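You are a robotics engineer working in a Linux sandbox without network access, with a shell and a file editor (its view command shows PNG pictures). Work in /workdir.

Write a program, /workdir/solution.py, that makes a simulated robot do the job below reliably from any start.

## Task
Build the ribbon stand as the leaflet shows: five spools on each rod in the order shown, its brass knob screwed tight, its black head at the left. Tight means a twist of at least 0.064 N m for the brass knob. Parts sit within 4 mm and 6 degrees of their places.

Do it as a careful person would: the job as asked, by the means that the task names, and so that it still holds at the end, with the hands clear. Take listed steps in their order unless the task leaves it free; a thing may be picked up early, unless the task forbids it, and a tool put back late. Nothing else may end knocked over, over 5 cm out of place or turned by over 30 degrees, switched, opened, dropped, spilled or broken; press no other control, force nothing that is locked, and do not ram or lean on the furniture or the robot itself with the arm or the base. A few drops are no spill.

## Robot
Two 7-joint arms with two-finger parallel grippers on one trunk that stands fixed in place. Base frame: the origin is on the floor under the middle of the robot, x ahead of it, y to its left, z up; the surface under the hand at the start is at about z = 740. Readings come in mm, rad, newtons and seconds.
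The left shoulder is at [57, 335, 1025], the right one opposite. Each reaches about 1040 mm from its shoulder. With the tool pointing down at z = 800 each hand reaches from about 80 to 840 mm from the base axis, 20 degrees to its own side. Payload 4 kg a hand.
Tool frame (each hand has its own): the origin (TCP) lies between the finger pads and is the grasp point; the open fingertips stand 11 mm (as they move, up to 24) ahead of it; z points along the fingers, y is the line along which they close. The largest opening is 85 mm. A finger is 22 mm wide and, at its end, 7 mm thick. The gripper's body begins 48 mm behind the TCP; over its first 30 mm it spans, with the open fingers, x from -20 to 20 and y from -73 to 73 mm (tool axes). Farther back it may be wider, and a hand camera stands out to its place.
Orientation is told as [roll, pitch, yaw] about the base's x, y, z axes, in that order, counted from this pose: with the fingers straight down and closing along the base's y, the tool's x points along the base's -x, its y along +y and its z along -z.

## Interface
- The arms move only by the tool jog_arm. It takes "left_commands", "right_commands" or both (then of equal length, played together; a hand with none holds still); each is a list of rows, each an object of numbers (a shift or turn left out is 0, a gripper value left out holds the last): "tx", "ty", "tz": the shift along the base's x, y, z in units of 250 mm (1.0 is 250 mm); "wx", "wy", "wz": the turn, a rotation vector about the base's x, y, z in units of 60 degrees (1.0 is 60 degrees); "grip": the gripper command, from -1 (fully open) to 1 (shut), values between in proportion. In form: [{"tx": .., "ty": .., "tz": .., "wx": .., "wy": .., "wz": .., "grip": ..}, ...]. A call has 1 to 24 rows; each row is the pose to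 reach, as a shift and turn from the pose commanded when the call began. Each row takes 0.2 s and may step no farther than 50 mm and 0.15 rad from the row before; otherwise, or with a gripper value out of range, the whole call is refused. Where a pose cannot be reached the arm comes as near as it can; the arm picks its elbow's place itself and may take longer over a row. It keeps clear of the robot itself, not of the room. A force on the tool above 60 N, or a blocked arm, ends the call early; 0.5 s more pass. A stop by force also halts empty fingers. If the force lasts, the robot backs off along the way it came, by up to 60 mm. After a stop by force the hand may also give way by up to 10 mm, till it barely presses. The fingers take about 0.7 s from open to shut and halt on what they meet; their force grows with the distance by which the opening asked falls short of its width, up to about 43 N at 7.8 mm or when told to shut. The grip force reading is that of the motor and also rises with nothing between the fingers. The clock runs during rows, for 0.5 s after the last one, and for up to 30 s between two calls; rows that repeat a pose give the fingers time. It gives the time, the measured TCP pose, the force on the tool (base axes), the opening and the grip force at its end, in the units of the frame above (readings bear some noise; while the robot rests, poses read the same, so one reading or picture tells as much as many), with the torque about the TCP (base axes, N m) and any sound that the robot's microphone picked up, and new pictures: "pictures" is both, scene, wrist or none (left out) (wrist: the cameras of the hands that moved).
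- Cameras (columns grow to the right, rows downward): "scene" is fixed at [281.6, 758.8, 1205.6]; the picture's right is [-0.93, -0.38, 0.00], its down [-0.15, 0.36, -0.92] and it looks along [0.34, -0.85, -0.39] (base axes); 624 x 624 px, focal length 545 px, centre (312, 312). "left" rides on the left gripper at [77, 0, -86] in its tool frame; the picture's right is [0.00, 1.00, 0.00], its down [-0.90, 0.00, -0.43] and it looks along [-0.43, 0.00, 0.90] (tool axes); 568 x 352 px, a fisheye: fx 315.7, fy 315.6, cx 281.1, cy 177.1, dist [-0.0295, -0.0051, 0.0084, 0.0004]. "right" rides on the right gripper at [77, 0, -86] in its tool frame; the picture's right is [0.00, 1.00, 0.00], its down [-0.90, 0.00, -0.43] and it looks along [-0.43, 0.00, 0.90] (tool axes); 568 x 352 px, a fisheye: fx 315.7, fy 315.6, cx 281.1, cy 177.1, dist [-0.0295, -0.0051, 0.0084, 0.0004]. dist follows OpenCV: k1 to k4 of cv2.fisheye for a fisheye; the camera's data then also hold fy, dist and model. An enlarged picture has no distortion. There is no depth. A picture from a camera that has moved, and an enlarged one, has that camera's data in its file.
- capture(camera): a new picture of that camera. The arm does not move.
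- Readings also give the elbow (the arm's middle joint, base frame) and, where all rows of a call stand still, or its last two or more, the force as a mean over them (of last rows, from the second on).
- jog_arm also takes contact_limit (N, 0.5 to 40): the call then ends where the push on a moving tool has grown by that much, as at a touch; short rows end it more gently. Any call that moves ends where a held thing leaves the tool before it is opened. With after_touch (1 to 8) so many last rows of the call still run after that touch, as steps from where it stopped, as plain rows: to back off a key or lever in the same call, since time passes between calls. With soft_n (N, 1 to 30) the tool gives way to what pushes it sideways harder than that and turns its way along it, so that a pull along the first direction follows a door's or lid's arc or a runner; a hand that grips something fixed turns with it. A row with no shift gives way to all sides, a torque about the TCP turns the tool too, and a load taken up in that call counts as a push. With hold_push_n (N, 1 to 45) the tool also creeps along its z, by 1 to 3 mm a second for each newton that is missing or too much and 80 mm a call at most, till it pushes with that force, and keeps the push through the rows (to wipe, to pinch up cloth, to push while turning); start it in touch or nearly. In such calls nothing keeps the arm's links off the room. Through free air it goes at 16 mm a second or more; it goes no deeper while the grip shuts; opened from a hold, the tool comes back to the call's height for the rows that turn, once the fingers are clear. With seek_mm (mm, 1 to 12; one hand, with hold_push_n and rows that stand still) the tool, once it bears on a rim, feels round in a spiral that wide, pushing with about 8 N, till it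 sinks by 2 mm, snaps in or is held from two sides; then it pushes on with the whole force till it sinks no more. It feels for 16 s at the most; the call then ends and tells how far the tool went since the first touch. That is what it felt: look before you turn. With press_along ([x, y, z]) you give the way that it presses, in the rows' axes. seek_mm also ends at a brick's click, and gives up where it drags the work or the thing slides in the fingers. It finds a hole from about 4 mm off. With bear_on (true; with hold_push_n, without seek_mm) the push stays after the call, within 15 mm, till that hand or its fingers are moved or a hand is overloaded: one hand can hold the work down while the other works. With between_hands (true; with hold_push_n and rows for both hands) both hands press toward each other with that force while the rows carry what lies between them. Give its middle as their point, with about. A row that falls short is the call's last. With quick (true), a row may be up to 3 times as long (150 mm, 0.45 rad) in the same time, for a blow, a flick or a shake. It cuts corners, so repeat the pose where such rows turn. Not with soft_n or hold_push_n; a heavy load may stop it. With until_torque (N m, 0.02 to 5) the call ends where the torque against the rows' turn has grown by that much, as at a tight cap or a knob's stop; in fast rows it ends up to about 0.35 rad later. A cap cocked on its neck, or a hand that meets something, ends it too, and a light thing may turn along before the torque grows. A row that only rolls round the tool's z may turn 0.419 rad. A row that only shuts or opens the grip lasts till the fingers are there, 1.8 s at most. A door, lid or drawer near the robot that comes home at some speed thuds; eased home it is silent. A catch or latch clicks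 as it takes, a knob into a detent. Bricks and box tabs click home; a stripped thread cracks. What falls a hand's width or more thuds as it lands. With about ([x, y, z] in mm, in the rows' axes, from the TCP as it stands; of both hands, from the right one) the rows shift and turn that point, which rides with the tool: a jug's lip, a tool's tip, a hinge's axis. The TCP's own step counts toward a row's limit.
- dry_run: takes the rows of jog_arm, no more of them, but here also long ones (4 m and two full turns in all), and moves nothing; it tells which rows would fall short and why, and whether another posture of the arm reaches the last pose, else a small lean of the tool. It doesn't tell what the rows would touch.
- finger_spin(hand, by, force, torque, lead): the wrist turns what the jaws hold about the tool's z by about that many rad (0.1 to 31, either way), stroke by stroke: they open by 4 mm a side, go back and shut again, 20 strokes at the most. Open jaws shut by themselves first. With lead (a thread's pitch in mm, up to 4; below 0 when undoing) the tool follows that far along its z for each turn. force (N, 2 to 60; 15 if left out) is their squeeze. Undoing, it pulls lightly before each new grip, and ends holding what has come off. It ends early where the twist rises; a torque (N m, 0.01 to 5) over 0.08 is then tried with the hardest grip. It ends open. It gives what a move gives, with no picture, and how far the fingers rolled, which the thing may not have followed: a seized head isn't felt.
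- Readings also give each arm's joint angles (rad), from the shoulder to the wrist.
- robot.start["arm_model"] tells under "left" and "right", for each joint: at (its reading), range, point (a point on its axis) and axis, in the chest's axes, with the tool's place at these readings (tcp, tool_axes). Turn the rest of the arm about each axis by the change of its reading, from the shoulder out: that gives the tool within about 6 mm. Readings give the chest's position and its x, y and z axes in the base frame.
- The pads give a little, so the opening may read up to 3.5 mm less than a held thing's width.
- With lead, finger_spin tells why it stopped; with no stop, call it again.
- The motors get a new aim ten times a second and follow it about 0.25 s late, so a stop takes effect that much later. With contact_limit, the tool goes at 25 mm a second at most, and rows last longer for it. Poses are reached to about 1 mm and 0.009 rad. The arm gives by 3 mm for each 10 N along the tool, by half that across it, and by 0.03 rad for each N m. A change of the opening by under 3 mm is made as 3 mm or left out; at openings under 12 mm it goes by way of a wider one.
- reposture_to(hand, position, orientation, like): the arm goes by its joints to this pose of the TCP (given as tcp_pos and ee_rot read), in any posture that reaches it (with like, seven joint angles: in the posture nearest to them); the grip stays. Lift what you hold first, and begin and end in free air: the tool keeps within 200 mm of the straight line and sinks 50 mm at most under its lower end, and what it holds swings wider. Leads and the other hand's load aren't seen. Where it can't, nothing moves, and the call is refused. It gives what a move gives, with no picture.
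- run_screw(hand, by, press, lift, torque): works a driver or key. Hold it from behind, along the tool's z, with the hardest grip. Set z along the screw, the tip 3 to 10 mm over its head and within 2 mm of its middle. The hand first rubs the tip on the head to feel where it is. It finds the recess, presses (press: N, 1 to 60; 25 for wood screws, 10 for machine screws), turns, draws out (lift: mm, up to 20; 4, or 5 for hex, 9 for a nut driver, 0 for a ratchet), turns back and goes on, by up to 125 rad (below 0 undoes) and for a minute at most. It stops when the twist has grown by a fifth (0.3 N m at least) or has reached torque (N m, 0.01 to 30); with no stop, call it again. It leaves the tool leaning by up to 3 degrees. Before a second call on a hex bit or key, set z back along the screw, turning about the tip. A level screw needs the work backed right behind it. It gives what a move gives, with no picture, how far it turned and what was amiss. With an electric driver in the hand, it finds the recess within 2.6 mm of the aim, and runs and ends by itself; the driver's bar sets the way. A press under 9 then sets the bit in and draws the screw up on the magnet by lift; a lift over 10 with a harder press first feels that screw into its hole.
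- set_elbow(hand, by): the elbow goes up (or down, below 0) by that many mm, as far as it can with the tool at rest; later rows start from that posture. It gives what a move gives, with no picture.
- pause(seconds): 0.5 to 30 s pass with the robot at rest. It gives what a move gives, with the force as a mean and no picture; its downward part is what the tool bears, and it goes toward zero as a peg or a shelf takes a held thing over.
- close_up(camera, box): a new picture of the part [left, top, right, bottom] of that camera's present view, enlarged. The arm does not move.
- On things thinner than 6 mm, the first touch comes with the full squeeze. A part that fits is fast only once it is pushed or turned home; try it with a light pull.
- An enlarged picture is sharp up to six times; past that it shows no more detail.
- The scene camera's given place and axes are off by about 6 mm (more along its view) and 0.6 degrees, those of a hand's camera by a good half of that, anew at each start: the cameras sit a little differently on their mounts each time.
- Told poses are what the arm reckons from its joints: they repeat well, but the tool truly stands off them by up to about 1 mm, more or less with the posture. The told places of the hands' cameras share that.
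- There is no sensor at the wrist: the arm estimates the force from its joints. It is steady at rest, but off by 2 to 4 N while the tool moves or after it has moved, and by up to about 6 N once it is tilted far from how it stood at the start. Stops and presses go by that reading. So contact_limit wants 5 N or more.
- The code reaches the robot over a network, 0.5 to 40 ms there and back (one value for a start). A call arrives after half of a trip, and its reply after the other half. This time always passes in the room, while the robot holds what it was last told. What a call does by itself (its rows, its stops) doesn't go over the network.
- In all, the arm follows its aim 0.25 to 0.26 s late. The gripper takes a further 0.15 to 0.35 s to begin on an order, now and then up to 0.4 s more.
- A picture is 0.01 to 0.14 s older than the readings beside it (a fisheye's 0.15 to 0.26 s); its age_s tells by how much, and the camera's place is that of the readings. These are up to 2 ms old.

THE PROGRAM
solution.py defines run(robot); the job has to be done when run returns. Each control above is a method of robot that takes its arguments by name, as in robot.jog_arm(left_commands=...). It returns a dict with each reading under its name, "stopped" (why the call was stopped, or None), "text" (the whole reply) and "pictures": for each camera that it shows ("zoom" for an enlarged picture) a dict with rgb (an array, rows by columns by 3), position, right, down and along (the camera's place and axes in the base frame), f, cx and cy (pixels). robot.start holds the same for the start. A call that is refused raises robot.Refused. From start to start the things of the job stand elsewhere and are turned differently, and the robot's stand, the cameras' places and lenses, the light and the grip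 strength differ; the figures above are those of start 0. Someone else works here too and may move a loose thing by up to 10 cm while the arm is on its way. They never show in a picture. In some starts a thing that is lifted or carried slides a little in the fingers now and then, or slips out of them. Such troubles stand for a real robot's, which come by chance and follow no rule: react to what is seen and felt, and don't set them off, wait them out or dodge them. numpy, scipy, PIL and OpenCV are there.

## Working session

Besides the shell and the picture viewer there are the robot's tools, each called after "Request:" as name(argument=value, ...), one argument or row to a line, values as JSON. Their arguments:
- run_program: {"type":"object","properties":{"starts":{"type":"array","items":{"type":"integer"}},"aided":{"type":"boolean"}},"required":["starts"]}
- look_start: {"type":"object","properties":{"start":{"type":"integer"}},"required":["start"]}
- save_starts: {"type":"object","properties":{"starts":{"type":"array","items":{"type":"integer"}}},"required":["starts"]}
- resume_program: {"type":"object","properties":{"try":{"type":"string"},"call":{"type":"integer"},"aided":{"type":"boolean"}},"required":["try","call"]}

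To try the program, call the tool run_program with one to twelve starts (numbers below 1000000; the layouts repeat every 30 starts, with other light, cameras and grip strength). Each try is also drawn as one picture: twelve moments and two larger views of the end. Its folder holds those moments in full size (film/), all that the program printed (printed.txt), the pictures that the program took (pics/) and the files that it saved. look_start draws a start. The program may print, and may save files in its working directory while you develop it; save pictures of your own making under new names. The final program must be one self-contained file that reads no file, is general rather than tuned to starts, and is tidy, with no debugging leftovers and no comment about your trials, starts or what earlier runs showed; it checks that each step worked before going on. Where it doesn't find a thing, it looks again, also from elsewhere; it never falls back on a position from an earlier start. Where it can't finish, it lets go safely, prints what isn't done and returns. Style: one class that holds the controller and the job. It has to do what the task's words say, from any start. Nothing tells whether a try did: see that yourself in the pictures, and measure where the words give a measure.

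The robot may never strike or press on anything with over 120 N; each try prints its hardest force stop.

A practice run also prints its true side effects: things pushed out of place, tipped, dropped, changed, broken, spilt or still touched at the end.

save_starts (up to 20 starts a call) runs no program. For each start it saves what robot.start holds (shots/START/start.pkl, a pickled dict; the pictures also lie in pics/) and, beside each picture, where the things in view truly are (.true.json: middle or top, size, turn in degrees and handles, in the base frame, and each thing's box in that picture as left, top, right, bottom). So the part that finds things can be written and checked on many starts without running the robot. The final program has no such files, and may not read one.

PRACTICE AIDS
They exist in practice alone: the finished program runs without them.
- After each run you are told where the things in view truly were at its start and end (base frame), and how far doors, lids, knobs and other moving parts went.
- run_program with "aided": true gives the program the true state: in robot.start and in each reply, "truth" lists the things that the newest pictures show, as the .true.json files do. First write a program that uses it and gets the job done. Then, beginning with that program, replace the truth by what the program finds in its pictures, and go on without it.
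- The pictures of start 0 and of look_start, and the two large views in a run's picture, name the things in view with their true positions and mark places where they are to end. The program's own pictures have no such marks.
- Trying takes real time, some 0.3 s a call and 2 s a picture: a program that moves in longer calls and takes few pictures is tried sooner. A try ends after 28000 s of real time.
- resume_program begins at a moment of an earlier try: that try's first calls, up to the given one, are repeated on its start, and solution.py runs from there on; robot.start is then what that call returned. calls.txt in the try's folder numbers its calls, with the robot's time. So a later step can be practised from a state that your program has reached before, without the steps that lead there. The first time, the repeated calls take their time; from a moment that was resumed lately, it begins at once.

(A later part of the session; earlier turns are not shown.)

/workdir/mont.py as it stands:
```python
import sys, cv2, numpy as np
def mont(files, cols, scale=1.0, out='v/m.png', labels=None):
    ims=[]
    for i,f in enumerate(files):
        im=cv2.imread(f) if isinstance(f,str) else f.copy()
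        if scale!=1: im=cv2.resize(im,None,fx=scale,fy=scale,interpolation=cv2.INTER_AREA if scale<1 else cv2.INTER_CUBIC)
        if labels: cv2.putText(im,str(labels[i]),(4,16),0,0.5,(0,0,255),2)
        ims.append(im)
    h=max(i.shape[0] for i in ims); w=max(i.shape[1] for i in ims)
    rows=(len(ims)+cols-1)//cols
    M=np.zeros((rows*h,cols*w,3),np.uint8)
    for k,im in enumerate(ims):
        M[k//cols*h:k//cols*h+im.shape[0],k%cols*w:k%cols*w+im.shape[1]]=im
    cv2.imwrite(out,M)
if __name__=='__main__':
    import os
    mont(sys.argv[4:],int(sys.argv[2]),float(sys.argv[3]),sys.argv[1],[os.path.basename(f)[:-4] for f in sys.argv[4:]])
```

View /workdir/v/m.png

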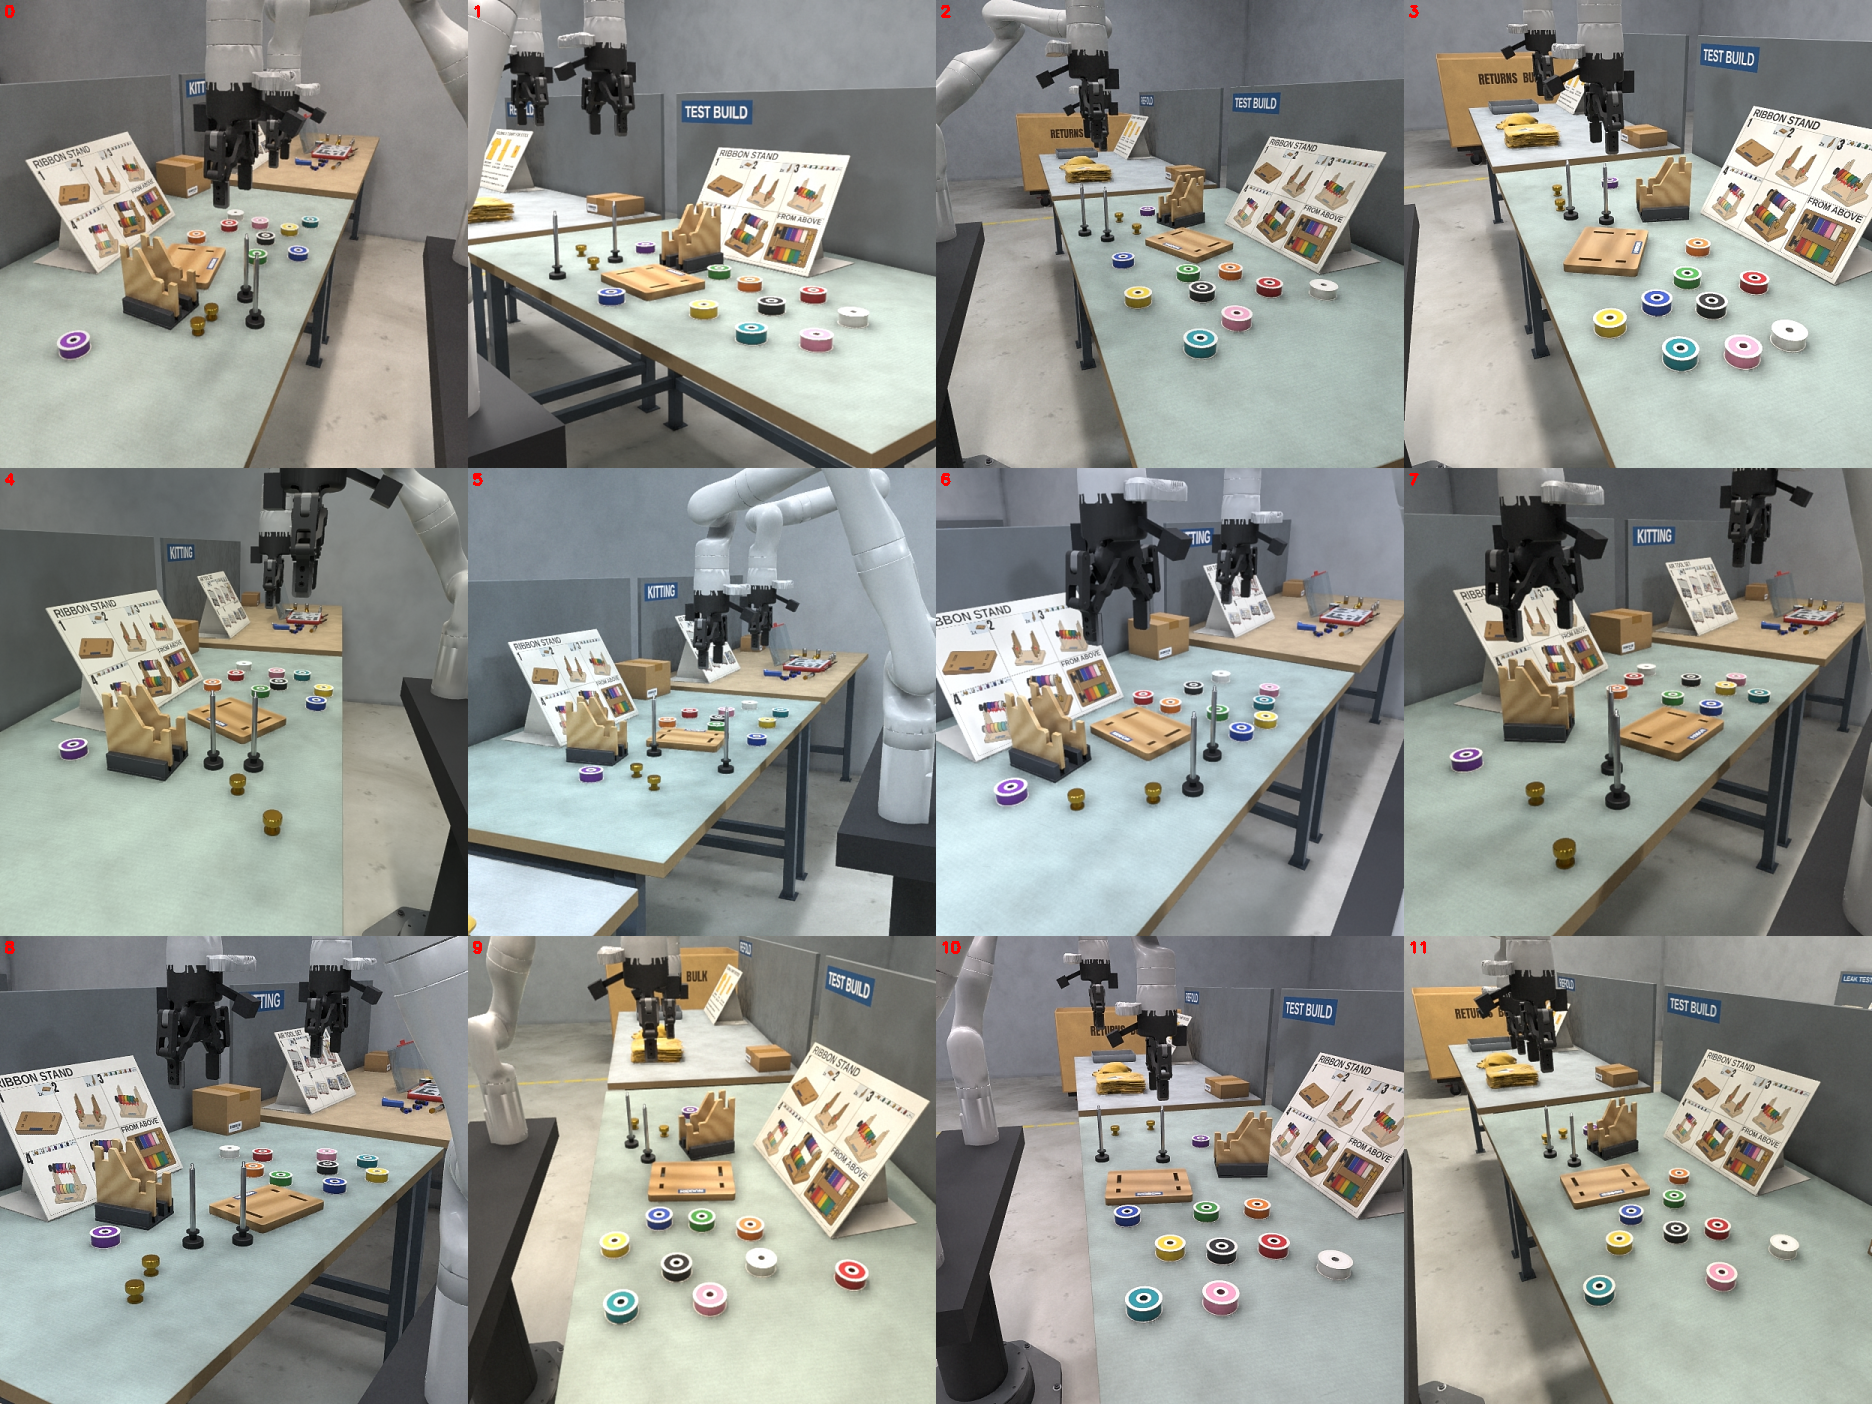

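```bash
cd /workdir; cat > solution.py <<'E'
import numpy as np, cv2, pickle
def run(robot):
    s=robot.start
    print([k for k in s])
    print(s.get('truth'))
    def z(cam,box,name):
        r=robot.close_up(camera=cam,box=box)
        p=r['pictures']['zoom']
        print(name,{k:v for k,v in p.items() if k!='rgb'},p['rgb'].shape, r['text'][:300], list(r))
        cv2.imwrite(name+'.png',p['rgb'][...,::-1])
    z('scene',[370,135,624,389],'leaf')
    z('scene',[440,140,624,260],'leaf_a')
    z('scene',[395,230,590,380],'leaf_b')
    z('scene',[280,240,400,360],'rack')
    z('scene',[190,290,340,440],'base')
    z('scene',[170,240,300,370],'rods')
E
```

```text
(no output)
```

Request:
run_program(
  starts=[3],
  aided=true,
)

```text
start 3: the program ran to its end; ended at 0 s after 6 calls; force stops 0; side effects: none; picture: runs/003_start3/film.png
truly, at the start (base frame, mm): stand base middle [563.0, -20.0, 749.0], turned 60.0 degrees; side panel middle [772.0, 173.0, 815.0], turned -103.0 degrees; side panel middle [758.0, 114.0, 815.0], turned -103.0 degrees; spool rod middle [612.0, 145.0, 816.0], turned -34.0 degrees; red ribbon spool middle [769.0, -258.0, 751.0], turned -52.0 degrees; orange ribbon spool middle [744.0, -86.0, 751.0], turned 98.0 degrees; yellow ribbon spool middle [477.0, -279.0, 751.0], turned -95.0 degrees; green ribbon spool middle [661.0, -195.0, 751.0], turned -97.0 degrees; teal ribbon spool middle [548.0, -389.0, 751.0], turned -112.0 degrees; spool rod middle [537.0, 207.0, 816.0], turned 13.0 degrees; black ribbon spool middle [655.0, -295.0, 751.0], turned -64.0 degrees; blue ribbon spool middle [572.0, -252.0, 751.0], turned 87.0 degrees; purple ribbon spool middle [712.0, 409.0, 751.0], turned -110.0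 degrees; pink ribbon spool middle [635.0, -419.0, 751.0], turned -171.0 degrees; white ribbon spool middle [723.0, -413.0, 751.0], turned 34.0 degrees; brass knob middle [545.0, 391.0, 754.0], turned 46.0 degrees
truly, at the end (base frame, mm): stand base middle [563.0, -20.0, 749.0], turned 60.0 degrees; side panel middle [772.0, 173.0, 815.0], turned -103.0 degrees; side panel middle [758.0, 114.0, 815.0], turned -103.0 degrees; spool rod middle [612.0, 145.0, 816.0], turned -34.0 degrees; red ribbon spool middle [769.0, -258.0, 751.0], turned -52.0 degrees; orange ribbon spool middle [744.0, -86.0, 751.0], turned 98.0 degrees; yellow ribbon spool middle [477.0, -279.0, 751.0], turned -95.0 degrees; green ribbon spool middle [661.0, -195.0, 751.0], turned -97.0 degrees; teal ribbon spool middle [548.0, -389.0, 751.0], turned -112.0 degrees; spool rod middle [537.0, 207.0, 816.0], turned 13.0 degrees; black ribbon spool middle [655.0, -295.0, 751.0], turned -64.0 degrees; blue ribbon spool middle [572.0, -252.0, 751.0], turned 87.0 degrees; purple ribbon spool middle [712.0, 409.0, 751.0], turned -110.0 degrees; pink ribbon spool middle [635.0, -419.0, 751.0], turned -171.0 degrees; white ribbon spool middle [723.0, -413.0, 751.0], turned 34.0 degrees; brass knob middle [545.0, 391.0, 754.0], turned 46.0 degrees
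740.0, 762.0]}, {'name': 'brass knob', 'centre': [545.0, 391.0, 754.0], 'size': [28.0, 28.0, 28.0], 'yaw': 46.0, 'tilt': 0, 'foot_top_z': [740.0, 768.0]}]
leaf {'position': array([ 285. , -860.5, 1185.6]), 'right': array([ 0.9242, -0.382 ,  0.    ]), 'down': array([-0.1594, -0.3856, -0.9088]), 'along': array([ 0.3471,  0.8399, -0.4173]), 'f': 1490.9, 'cx': -142.5, 'cy': 434.8, 'age_s': 0.037} (624, 624, 3) 2.46 times; it has an f, cx and cy of its own ['stopped', 'text', '2.46 times; it has an f, cx and cy of its own', 'truth', 'pictures']
leaf_a {'position': array([ 285. , -860.5, 1185.6]), 'right': array([ 0.9242, -0.382 ,  0.    ]), 'down': array([-0.1594, -0.3856, -0.9088]), 'along': array([ 0.3471,  0.8399, -0.4173]), 'f': 2058.1, 'cx': -434.1, 'cy': 691.8, 'age_s': 0.033} (624, 624, 3) 3.39 times; it has an f, cx and cy of its own ['stopped', 'text', '3.39 times; it has an f, cx and cy of its own', 'truth', 'pictures']
leaf_b {'position': array([ 285. , -860.5, 1185.6]), 'right': array([ 0.9242, -0.382 ,  0.    ]), 'down': array([-0.1594, -0.3856, -0.9088]), 'along': array([ 0.3471,  0.8399, -0.4173]), 'f': 1942.0, 'cx': -265.6, 'cy': 334.4, 'age_s': 0.04} (624, 624, 3) 3.20 times; it has an f, cx and cy of its own ['stopped', 'text', '3.20 times; it has an f, cx and cy of its own', 'truth', 'pictures']
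rack {'position': array([ 285. , -860.5, 1185.6]), 'right': array([ 0.9242, -0.382 ,  0.    ]), 'down': array([-0.1594, -0.3856, -0.9088]), 'along': array([ 0.3471,  0.8399, -0.4173]), 'f': 3155.7, 'cx': 166.4, 'cy': 374.4, 'age_s': 0.047} (624, 624, 3) 5.20 times; it has an f, cx and cy of its own ['stopped', 'text', '5.20 times; it has an f, cx and cy of its own', 'truth', 'pictures']
base {'position': array([ 285. , -860.5, 1185.6]), 'right': array([ 0.9242, -0.382 ,  0.    ]), 'down': array([-0.1594, -0.3856, -0.9088]), 'along': array([ 0.3471,  0.8399, -0.4173]), 'f': 2524.6, 'cx': 507.5, 'cy': 91.5, 'age_s': 0.044} (624, 624, 3) 4.16 times; it has an f, cx and cy of its own ['stopped', 'text', '4.16 times; it has an f, cx and cy of its own', 'truth', 'pictures']
rods {'position': array([ 285. , -860.5, 1185.6]), 'right': array([ 0.9242, -0.382 ,  0.    ]), 'down': array([-0.1594, -0.3856, -0.9088]), 'along': array([ 0.3471,  0.8399, -0.4173]), 'f': 2913.0, 'cx': 681.6, 'cy': 345.6, 'age_s': 0.027} (624, 624, 3) 4.80 times; it has an f, cx and cy of its own ['stopped', 'text', '4.80 times; it has an f, cx and cy of its own', 'truth', 'pictures']
```

```bash
cd /workdir; ls -R runs/003_start3; cat runs/003_start3/calls.txt; d=runs/003_start3; python3 mont.py v/m.png 3 1 $d/leaf.png $d/leaf_a.png $d/leaf_b.png $d/rack.png $d/base.png $d/rods.png
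```

```text
runs/003_start3:
base.png
calls.txt
film
film.png
leaf.png
leaf_a.png
leaf_b.png
pics
printed.txt
rack.png
rods.png
solution.py

runs/003_start3/film:
00_0s.png
01_0s.png
02_0s.png
03_0s.png
04_0s.png
05_0s.png
06_0s.png
07_0s.png
08_0s.png
09_0s.png
10_0s.png
11_0s.png

runs/003_start3/pics:
000_left.json
000_left.png
000_right.json
000_right.png
000_scene.json
000_scene.png
001_zoom.json
001_zoom.png
002_zoom.json
002_zoom.png
003_zoom.json
003_zoom.png
004_zoom.json
004_zoom.png
005_zoom.json
005_zoom.png
006_zoom.json
006_zoom.png
1 0.1 s close_up
2 0.1 s close_up
3 0.1 s close_up
4 0.2 s close_up
5 0.2 s close_up
6 0.2 s close_up
```

View /workdir/v/m.png

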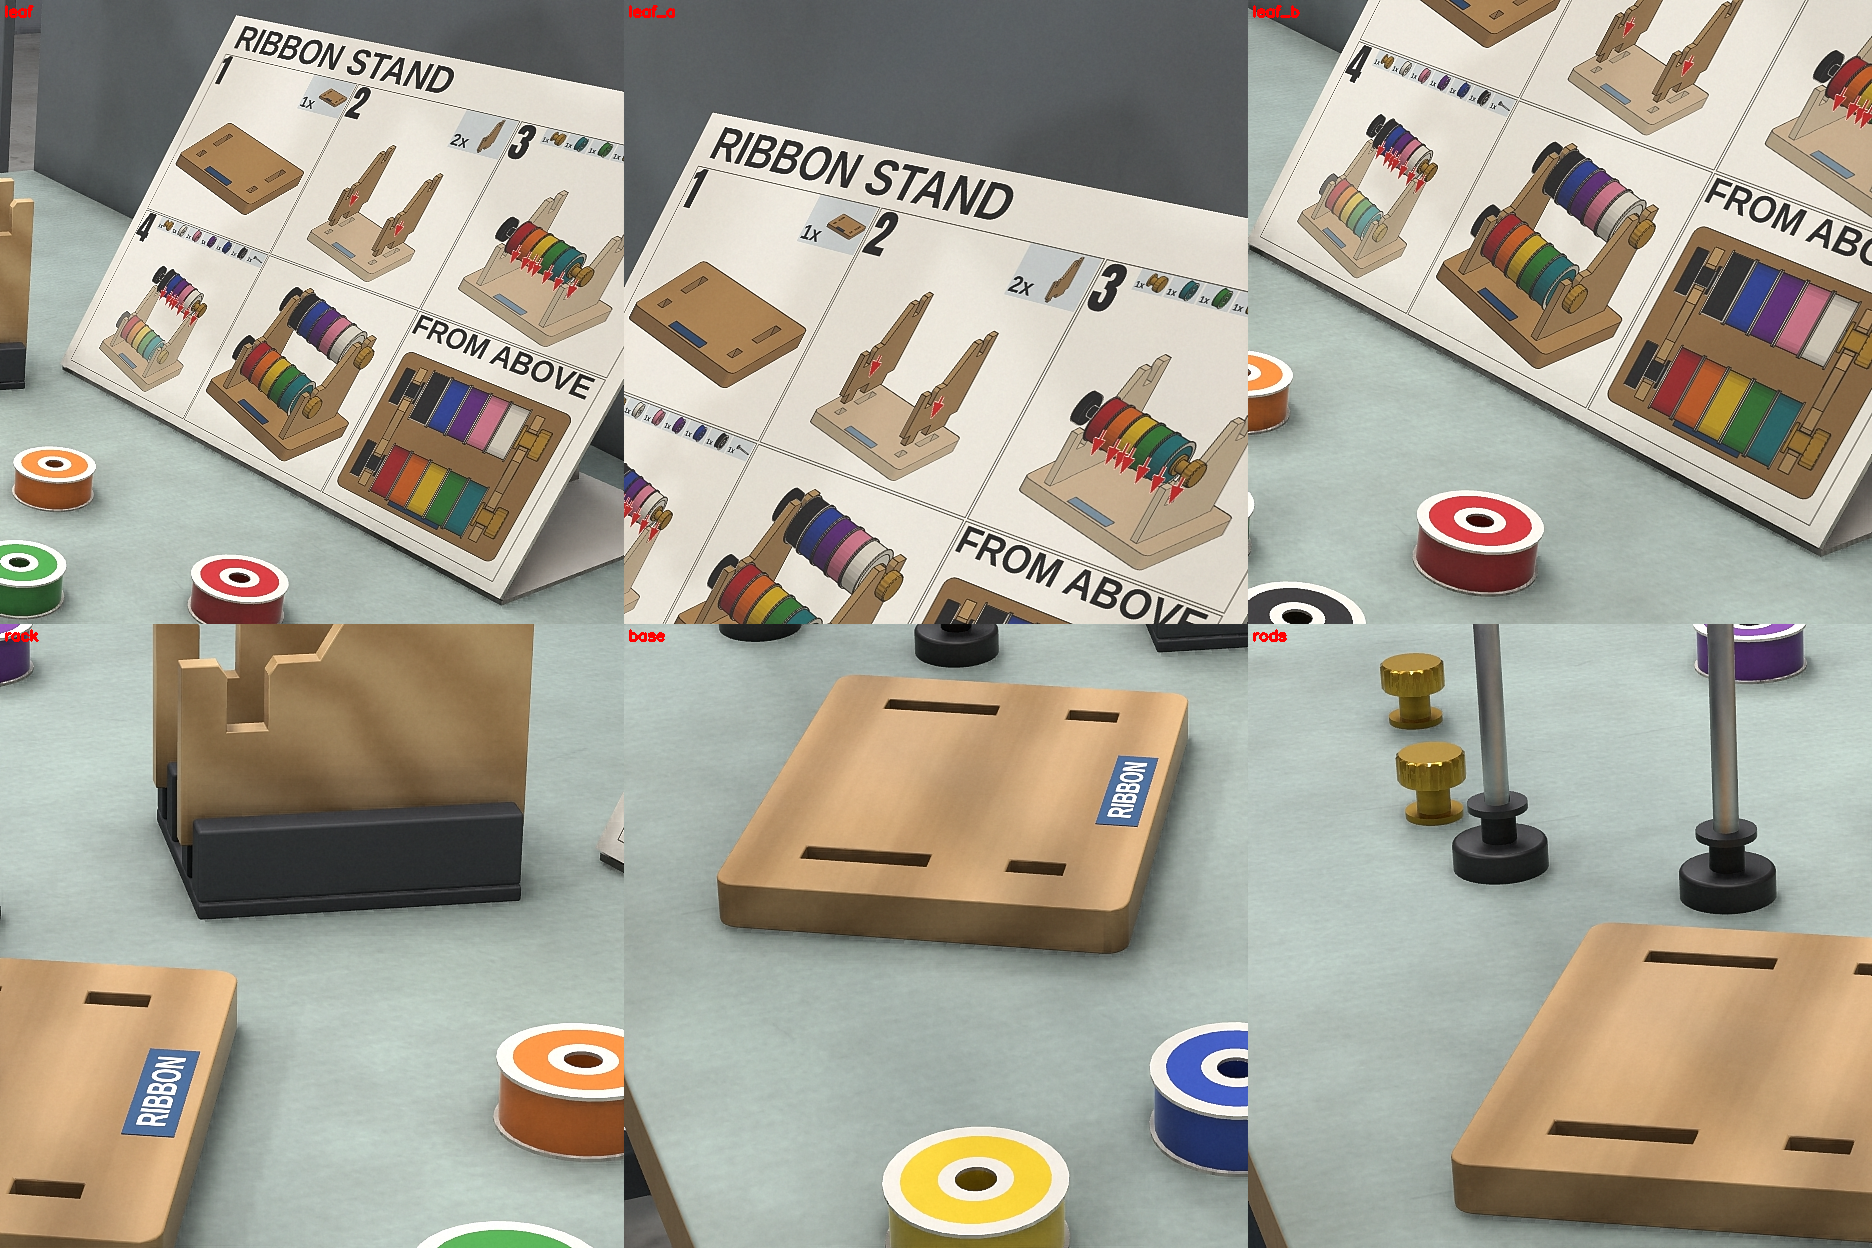

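View /workdir/runs/003_start3/film.png

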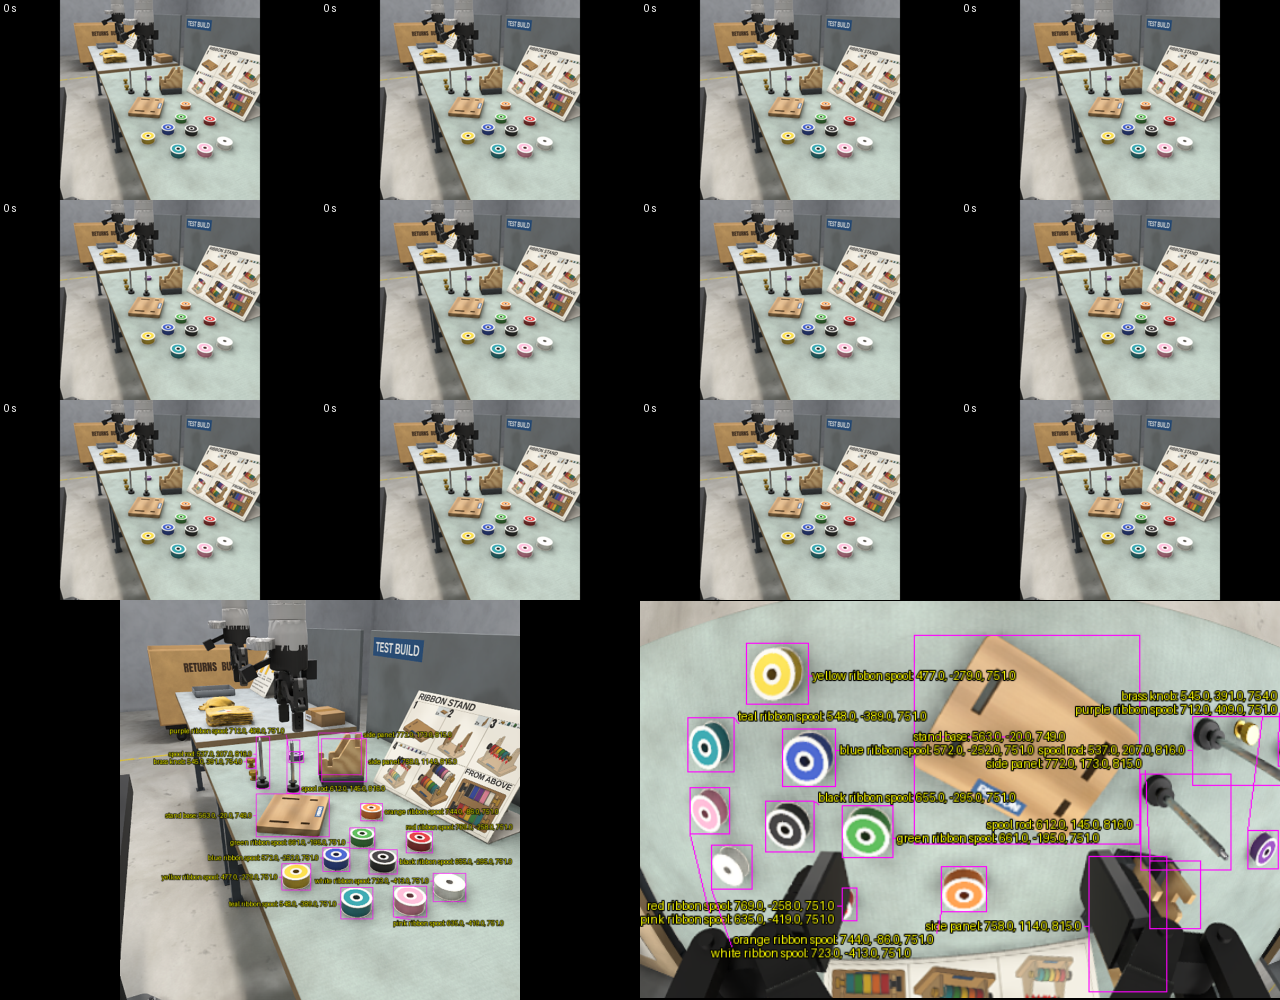

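```bash
cd /workdir
cat > lib0.py <<'E'
import numpy as np, cv2, pickle, time
from scipy.spatial.transform import Rotation as Rot
R0=np.diag([-1.,1,-1])
def rv(v): return Rot.from_rotvec(v).as_matrix()
def lg(R): return Rot.from_matrix(R).as_rotvec()
def Rz(a): return rv([0,0,a])
def Ry(a): return rv([0,a,0])
def Rx(a): return rv([a,0,0])
D=np.radians
def aim(az,tilt,roll=0.):
    "tool points toward azimuth az, tilted from vertical, camera on the az side (on top)"
    return Rz(az)@Ry(-tilt)@Rz(np.pi)@R0@Rz(roll)
class Bot:
    def __init__(s,robot):
        s.r=robot; s.last=robot.start; s.cmd={h:s.pose(h) for h in('left','right')}; s.log=[]
    def pose(s,h,r=None):
        r=r or s.last
        return np.array(r[h+'_tcp_pos'],float), Rot.from_euler('xyz',r[h+'_ee_rot']).as_matrix()@R0
    def take(s,r):
        if 'left_tcp_pos' in r: s.last=r
        if r.get('stopped'): print('STOPPED',r['stopped'])
        return r
    def rows(s,h,poses,grip=None):
        p0,R0_=s.cmd[h]; out=[]
        for p,R in poses:
            t=(p-p0)/250; w=lg(R@R0_.T)/(np.pi/3)
            d=dict(tx=t[0],ty=t[1],tz=t[2],wx=w[0],wy=w[1],wz=w[2])
            d={k:float(v) for k,v in d.items()}
            if grip is not None: d['grip']=float(grip)
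            out.append(d)
        return out
    def move(s,h,p=None,R=None,grip=None,step=40,ang=0.13,hold=1,**kw):
        p0,Ra=s.cmd[h]
        p=p0 if p is None else np.array(p,float); R=Ra if R is None else R
        w=lg(R@Ra.T); n=max(1,int(np.ceil(max(np.linalg.norm(p-p0)/step,np.linalg.norm(w)/ang))))
        P=[(p0+(p-p0)*k/n,rv(w*k/n)@Ra) for k in range(1,n+1)]+[(p,R)]*hold
        while P:
            c,P=P[:22],P[22:]
            r=s.take(s.r.jog_arm(**{h+'_commands':s.rows(h,c,grip)},**kw))
            s.cmd[h]=c[-1]
            if r['stopped']:
                s.cmd[h]=s.pose(h); break
        return r
    def err(s,h):
        p,R=s.pose(h); return np.round(p-s.cmd[h][0],1),np.round(lg(R@s.cmd[h][1].T),3)
    def show(s,h,tag=''):
        r=s.last
        print(tag,h,'t',r['clock'],'p',r[h+'_tcp_pos'],'err',*s.err(h),'q',r[h+'_joint angles'],'el',r[h+'_elbow'],'F',r[h+'_ft_force'],'T',r[h+'_wrist_torque'],'w',r[h+'_width'],r[h+'_gripper_force'])
    def width(s,h,w):
        return s.move(h,grip=float(np.clip(1-2*w/85,-1,1)),hold=0)
    def keep(s,name,pic,h=None):
        d=dict(pic); d['name']=name
        if h: d['tool']=s.pose(h); d['width']=s.last[h+'_width']
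        pickle.dump(d,open(name+'.pkl','wb')); cv2.imwrite(name+'.png',pic['rgb'][...,::-1]); return d
    def cap(s,cam,name):
        r=s.r.capture(camera=cam); s.truth=r.get('truth'); s.pic=r['pictures'][cam]
        return s.keep(name,r['pictures'][cam],cam if cam!='scene' else None)
    def zoom(s,cam,box,name):
        r=s.r.close_up(camera=cam,box=[float(b) for b in box]); s.truth=r.get('truth')
        return s.keep(name,r['pictures']['zoom'],cam if cam!='scene' else None)
    def pix(s,cam,P):
        c=s.r.start['pictures'][cam]
        if cam=='scene':
            A=np.array([c['right'],c['down'],c['along']]); v=A@(np.array(P)-c['position'])
            return np.array([c['cx']+c['f']*v[0]/v[2],c['cy']+c['f']*v[1]/v[2]]),np.linalg.norm(v)
        p,R=s.pose(cam); v=R.T@(np.array(P)-p)-[77,0,-86]
        v=np.array([[0,1,0],[-.9025,0,-.4308],[-.4308,0,.9025]])@v
        th=np.arctan2(np.hypot(v[0],v[1]),v[2]); k=c['dist']; td=th*(1+k[0]*th**2+k[1]*th**4+k[2]*th**6+k[3]*th**8)
        u=v[:2]/max(np.hypot(v[0],v[1]),1e-9)*td*c['f']
        return u+[c['cx'],c['cy']],np.linalg.norm(v)
    def zat(s,cam,P,rad,name):
        u,d=s.pix(cam,P); a=rad/d*s.r.start['pictures'][cam]['f']
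        return s.zoom(cam,[u[0]-a,u[1]-a,u[0]+a,u[1]+a],name)
def things(robot,name):
    return [t for t in robot.start['truth'] if name in t['name']]
E
cat > e1.py <<'E'
def run(robot):
    b=Bot(robot)
    b.zat('scene',b.pose('right')[0]+[0,0,110],190,'hand')
    b.show('left');b.show('right')
    L,Rr='left','right'
    # right hand: base from above
    b.move(Rr,[520,-150,1000],aim(D(90),0)); b.show(Rr)
    b.zat('scene',b.pose('right')[0]+[0,0,110],190,'hand2')
    b.move(Rr,[520,-150,1000],aim(D(0),0)); b.show(Rr)
    b.move(Rr,[500,-20,930],aim(D(0),D(25.5))); b.show(Rr)
    b.cap(Rr,'r0'); z=b.zat(Rr,[563,-20,758],130,'base0'); print({k:v for k,v in z.items() if k!='rgb'},z['rgb'].shape)
    print(b.truth)
    z=b.zoom(Rr,[100,50,300,170],'test'); print({k:v for k,v in z.items() if k!='rgb'},z['rgb'].shape)
    b.move(Rr,[500,-250,1000],aim(D(0),D(25.5))); b.show(Rr)
    # left: panels from the side
    b.move(L,[560,346,1030],aim(D(-90),0)); b.show(L)
    b.move(L,[700,330,900],aim(D(-75),D(65))); b.show(L)
    b.cap(L,'l0'); b.zat(L,[772,173,820],95,'panel0')
    b.cap('scene','s0')
E
cat lib0.py e1.py > solution.py
```

```text
(no output)
```

Request:
run_program(
  starts=[3],
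  aided=true,
)

```text
start 3: the program crashed; ended at 0 s after 1 calls; force stops 0; side effects: none; picture: runs/004_start3/film.png
truly, at the start (base frame, mm): stand base middle [563.0, -20.0, 749.0], turned 60.0 degrees; side panel middle [772.0, 173.0, 815.0], turned -103.0 degrees; side panel middle [758.0, 114.0, 815.0], turned -103.0 degrees; spool rod middle [612.0, 145.0, 816.0], turned -34.0 degrees; red ribbon spool middle [769.0, -258.0, 751.0], turned -52.0 degrees; orange ribbon spool middle [744.0, -86.0, 751.0], turned 98.0 degrees; yellow ribbon spool middle [477.0, -279.0, 751.0], turned -95.0 degrees; green ribbon spool middle [661.0, -195.0, 751.0], turned -97.0 degrees; teal ribbon spool middle [548.0, -389.0, 751.0], turned -112.0 degrees; spool rod middle [537.0, 207.0, 816.0], turned 13.0 degrees; black ribbon spool middle [655.0, -295.0, 751.0], turned -64.0 degrees; blue ribbon spool middle [572.0, -252.0, 751.0], turned 87.0 degrees; purple ribbon spool middle [712.0, 409.0, 751.0], turned -110.0 degrees; pink ribbon spool middle [635.0, -419.0, 751.0], turned -171.0 degrees; white ribbon spool middle [723.0, -413.0, 751.0], turned 34.0 degrees; brass knob middle [545.0, 391.0, 754.0], turned 46.0 degrees
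truly, at the end (base frame, mm): stand base middle [563.0, -20.0, 749.0], turned 60.0 degrees; side panel middle [772.0, 173.0, 815.0], turned -103.0 degrees; side panel middle [758.0, 114.0, 815.0], turned -103.0 degrees; spool rod middle [612.0, 145.0, 816.0], turned -34.0 degrees; red ribbon spool middle [769.0, -258.0, 751.0], turned -52.0 degrees; orange ribbon spool middle [744.0, -86.0, 751.0], turned 98.0 degrees; yellow ribbon spool middle [477.0, -279.0, 751.0], turned -95.0 degrees; green ribbon spool middle [661.0, -195.0, 751.0], turned -97.0 degrees; teal ribbon spool middle [548.0, -389.0, 751.0], turned -112.0 degrees; spool rod middle [537.0, 207.0, 816.0], turned 13.0 degrees; black ribbon spool middle [655.0, -295.0, 751.0], turned -64.0 degrees; blue ribbon spool middle [572.0, -252.0, 751.0], turned 87.0 degrees; purple ribbon spool middle [712.0, 409.0, 751.0], turned -110.0 degrees; pink ribbon spool middle [635.0, -419.0, 751.0], turned -171.0 degrees; white ribbon spool middle [723.0, -413.0, 751.0], turned 34.0 degrees; brass knob middle [545.0, 391.0, 754.0], turned 46.0 degrees
Traceback (most recent call last):
  File "solution.py", line 78, in run
    b.zat('scene',b.pose('right')[0]+[0,0,110],190,'hand')
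    ~~~~~^^^^^^^^^^^^^^^^^^^^^^^^^^^^^^^^^^^^^^^^^^^^^^^^^
  File "solution.py", line 73, in zat
    return s.zoom(cam,[u[0]-a,u[1]-a,u[0]+a,u[1]+a],name)
           ~~~~~~^^^^^^^^^^^^^^^^^^^^^^^^^^^^^^^^^^^^^^^^
  File "solution.py", line 59, in zoom
    r=s.r.close_up(camera=cam,box=[float(b) for b in box]); s.truth=r.get('truth')
Refused: -43.10509702768326 is not a number from 0 to 624
```

```bash
cd /workdir; python3 - <<'E'
s=open('lib0.py').read()
s=s.replace("        r=s.r.close_up(","        H,W=s.r.start['pictures'][cam]['rgb'].shape[:2]; box=np.clip(box,0,[W,H,W,H])\n        r=s.r.close_up(")
open('lib0.py','w').write(s)
E
cat lib0.py e1.py > solution.py
```

```text
(no output)
```

Request:
run_program(
  starts=[3],
  aided=true,
)

```text
start 3: the program ran to its end; ended at 13 s after 14 calls; force stops 0; side effects: none; picture: runs/005_start3/film.png
truly, at the start (base frame, mm): stand base middle [563.0, -20.0, 749.0], turned 60.0 degrees; side panel middle [772.0, 173.0, 815.0], turned -103.0 degrees; side panel middle [758.0, 114.0, 815.0], turned -103.0 degrees; spool rod middle [612.0, 145.0, 816.0], turned -34.0 degrees; red ribbon spool middle [769.0, -258.0, 751.0], turned -52.0 degrees; orange ribbon spool middle [744.0, -86.0, 751.0], turned 98.0 degrees; yellow ribbon spool middle [477.0, -279.0, 751.0], turned -95.0 degrees; green ribbon spool middle [661.0, -195.0, 751.0], turned -97.0 degrees; teal ribbon spool middle [548.0, -389.0, 751.0], turned -112.0 degrees; spool rod middle [537.0, 207.0, 816.0], turned 13.0 degrees; black ribbon spool middle [655.0, -295.0, 751.0], turned -64.0 degrees; blue ribbon spool middle [572.0, -252.0, 751.0], turned 87.0 degrees; purple ribbon spool middle [712.0, 409.0, 751.0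], turned -110.0 degrees; pink ribbon spool middle [635.0, -419.0, 751.0], turned -171.0 degrees; white ribbon spool middle [723.0, -413.0, 751.0], turned 34.0 degrees; brass knob middle [545.0, 391.0, 754.0], turned 46.0 degrees
truly, at the end (base frame, mm): stand base middle [563.0, -20.0, 749.0], turned 60.0 degrees; side panel middle [772.0, 173.0, 815.0], turned -103.0 degrees; side panel middle [758.0, 114.0, 815.0], turned -103.0 degrees; spool rod middle [612.0, 145.0, 816.0], turned -34.0 degrees; red ribbon spool middle [769.0, -258.0, 751.0], turned -52.0 degrees; orange ribbon spool middle [744.0, -86.0, 751.0], turned 98.0 degrees; yellow ribbon spool middle [477.0, -279.0, 751.0], turned -95.0 degrees; green ribbon spool middle [661.0, -195.0, 751.0], turned -97.0 degrees; teal ribbon spool middle [548.0, -389.0, 751.0], turned -112.0 degrees; spool rod middle [537.0, 207.0, 816.0], turned 13.0 degrees; black ribbon spool middle [655.0, -295.0, 751.0], turned -64.0 degrees; blue ribbon spool middle [572.0, -252.0, 751.0], turned 87.0 degrees; purple ribbon spool middle [712.0, 409.0, 751.0], turned -110.0 degrees; pink ribbon spool middle [635.0, -419.0, 751.0], turned -171.0 degrees; white ribbon spool middle [723.0, -413.0, 751.0], turned 34.0 degrees; brass knob middle [545.0, 391.0, 754.0], turned 46.0 degrees
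ot_top_z': [740.0, 762.0]}, {'name': 'green ribbon spool', 'centre': [661.0, -195.0, 751.0], 'size': [54.0, 54.0, 22.0], 'yaw': -97.0, 'tilt': 0, 'foot_top_z': [740.0, 762.0]}, {'name': 'teal ribbon spool', 'centre': [548.0, -389.0, 751.0], 'size': [54.0, 54.0, 22.0], 'yaw': -112.0, 'tilt': 0, 'foot_top_z': [740.0, 762.0]}, {'name': 'spool rod', 'centre': [537.0, 207.0, 816.0], 'size': [38.0, 38.0, 152.0], 'yaw': 13.0, 'tilt': 0, 'foot_top_z': [740.0, 892.0]}, {'name': 'black ribbon spool', 'centre': [655.0, -295.0, 751.0], 'size': [54.0, 54.0, 22.0], 'yaw': -64.0, 'tilt': 0, 'foot_top_z': [740.0, 762.0]}, {'name': 'blue ribbon spool', 'centre': [572.0, -252.0, 751.0], 'size': [54.0, 54.0, 22.0], 'yaw': 87.0, 'tilt': 0, 'foot_top_z': [740.0, 762.0]}, {'name': 'purple ribbon spool', 'centre': [712.0, 409.0, 751.0], 'size': [54.0, 54.0, 22.0], 'yaw': -110.0, 'tilt': 0, 'foot_top_z': [740.0, 762.0]}, {'name': 'pink ribbon spool', 'centre': [635.0, -419.0, 751.0], 'size': [54.0, 54.0, 22.0], 'yaw': -171.0, 'tilt': 0, 'foot_top_z': [740.0, 762.0]}, {'name': 'white ribbon spool', 'centre': [723.0, -413.0, 751.0], 'size': [54.0, 54.0, 22.0], 'yaw': 34.0, 'tilt': 0, 'foot_top_z': [740.0, 762.0]}, {'name': 'brass knob', 'centre': [545.0, 391.0, 754.0], 'size': [28.0, 28.0, 28.0], 'yaw': 46.0, 'tilt': 0, 'foot_top_z': [740.0, 768.0]}]
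{'position': array([ 531.6,  -20.6, 1040.2]), 'right': array([ 9.e-04, -1.e+00,  5.e-04]), 'down': array([-1.e+00, -9.e-04,  8.e-04]), 'along': array([-8.e-04, -5.e-04, -1.e+00]), 'f': 737.9, 'cx': 520.6, 'cy': 474.8, 'age_s': 0.192, 'name': 'test', 'tool': (array([499.6, -20.4, 929.9]), array([[ 9.02610507e-01,  5.92653555e-04,  4.30457805e-01],
       [ 5.34935420e-04, -9.99999824e-01,  2.55112393e-04],
       [ 4.30457880e-01,  0.00000000e+00, -9.02610665e-01]])), 'width': 85.1} (568, 568, 3)
 right t 10.5 p [500.2, -250.1, 1000.7] err [ 0.2 -0.1  0.7] [ 0.004 -0.002  0.001] q [0.489, 0.11, 0.267, 2.009, 0.12, 0.592, -0.314] el [104.9, -312.0, 1443.2] F [0.7, -0.8, -1.6] T [0.16, 0.03, 0.2] w 85.1 0.1
 left t 12.6 p [542.6, 346.5, 1029.9] err [-17.4   0.5  -0.1] [ 0.003  0.001 -0.691] q [0.627, 1.131, 2.018, 1.384, -1.168, 2.051, -3.061] el [378.9, 117.1, 1198.9] F [-2.8, -1.5, 0.4] T [0.25, -0.31, 0.05] w 85.1 0.0
 left t 13.3 p [546.0, 347.1, 1026.6] err [-154.    17.1  126.6] [ 1.126 -0.273 -0.834] q [0.614, 1.124, 1.998, 1.393, -1.187, 2.047, -3.056] el [379.9, 122.2, 1202.1] F [-3.2, -1.1, 1.3] T [0.17, -0.31, 0.11] w 85.1 0.0
```

```bash
cd /workdir; d=runs/005_start3; cut -c1-330 $d/printed.txt; python3 mont.py v/m.png 3 1 $d/hand.png $d/hand2.png $d/s0.png $d/r0.png $d/base0.png $d/test.png
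```

```text
 left t 0.0 p [523.0, 346.9, 1032.2] err [0. 0. 0.] [0. 0. 0.] q [0.634, 0.539, 1.117, 1.45, -0.483, 1.447, -2.655] el [244.0, 205.9, 1383.2] F [0.0, 0.0, 0.0] T [0.0, 0.0, 0.0] w 85.1 0.1
 right t 0.0 p [535.0, -91.9, 1000.6] err [0. 0. 0.] [0. 0. 0.] q [0.164, 0.63, -0.565, 1.218, 0.328, 1.382, 2.438] el [302.9, -295.8, 1367.0] F [0.0, 0.0, 0.0] T [0.0, 0.0, 0.0] w 85.1 0.0
 right t 3.4 p [520.4, -150.0, 1000.2] err [0.4 0.  0.2] [-0.002  0.005  0.002] q [0.237, 0.492, -0.216, 1.37, 0.105, 1.295, 1.115] el [254.0, -288.9, 1396.1] F [0.5, -0.7, -0.4] T [0.04, 0.15, 0.14] w 85.1 0.0
 right t 6.8 p [520.3, -149.9, 1000.0] err [0.3 0.1 0. ] [0.005 0.003 0.002] q [0.445, 0.475, 0.124, 1.386, -0.065, 1.286, -0.314] el [236.7, -252.0, 1399.0] F [0.0, -0.2, -0.7] T [-0.04, 0.04, 0.08] w 85.1 0.1
 right t 8.3 p [499.6, -20.4, 929.9] err [-0.4 -0.4 -0.1] [-0.     0.     0.001] q [0.986, 0.464, 0.283, 1.778, 0.309, 0.606, -0.981] el [169.9, -175.0, 1399.9] F [0.7, -0.9, -0.5] T [0.25, 0.08, 0.14] w 85.1 0.1
{'position': array([ 531.6,  -20.6, 1040.1]), 'right': array([ 7.e-04, -1.e+00,  4.e-04]), 'down': array([-1.e+00, -7.e-04,  7.e-04]), 'along': array([-7.e-04, -4.e-04, -1.e+00]), 'f': 497.0, 'cx': 284.7, 'cy': 359.5, 'age_s': 0.185, 'name': 'base0', 'tool': (array([499.6, -20.4, 929.9]), array([[ 9.02610507e-01,  5.92653555e-04
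       [ 5.34935420e-04, -9.99999824e-01,  2.55112393e-04],
       [ 4.30457880e-01,  0.00000000e+00, -9.02610665e-01]])), 'width': 85.1} (568, 568, 3)
[{'name': 'stand base', 'centre': [563.0, -20.0, 749.0], 'size': [190.0, 150.0, 18.0], 'yaw': 60.0, 'tilt': 0, 'foot_top_z': [740.0, 758.0]}, {'name': 'side panel', 'centre': [772.0, 173.0, 815.0], 'size': [9.0, 128.0, 139.0], 'yaw': -103.0, 'tilt': 0, 'foot_top_z': [746.0, 885.0]}, {'name': 'side panel', 'centre': [758.0, 114.0
{'position': array([ 531.6,  -20.6, 1040.2]), 'right': array([ 9.e-04, -1.e+00,  5.e-04]), 'down': array([-1.e+00, -9.e-04,  8.e-04]), 'along': array([-8.e-04, -5.e-04, -1.e+00]), 'f': 737.9, 'cx': 520.6, 'cy': 474.8, 'age_s': 0.192, 'name': 'test', 'tool': (array([499.6, -20.4, 929.9]), array([[ 9.02610507e-01,  5.92653555e-04,
       [ 5.34935420e-04, -9.99999824e-01,  2.55112393e-04],
       [ 4.30457880e-01,  0.00000000e+00, -9.02610665e-01]])), 'width': 85.1} (568, 568, 3)
 right t 10.5 p [500.2, -250.1, 1000.7] err [ 0.2 -0.1  0.7] [ 0.004 -0.002  0.001] q [0.489, 0.11, 0.267, 2.009, 0.12, 0.592, -0.314] el [104.9, -312.0, 1443.2] F [0.7, -0.8, -1.6] T [0.16, 0.03, 0.2] w 85.1 0.1
 left t 12.6 p [542.6, 346.5, 1029.9] err [-17.4   0.5  -0.1] [ 0.003  0.001 -0.691] q [0.627, 1.131, 2.018, 1.384, -1.168, 2.051, -3.061] el [378.9, 117.1, 1198.9] F [-2.8, -1.5, 0.4] T [0.25, -0.31, 0.05] w 85.1 0.0
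 left t 13.3 p [546.0, 347.1, 1026.6] err [-154.    17.1  126.6] [ 1.126 -0.273 -0.834] q [0.614, 1.124, 1.998, 1.393, -1.187, 2.047, -3.056] el [379.9, 122.2, 1202.1] F [-3.2, -1.1, 1.3] T [0.17, -0.31, 0.11] w 85.1 0.0
```

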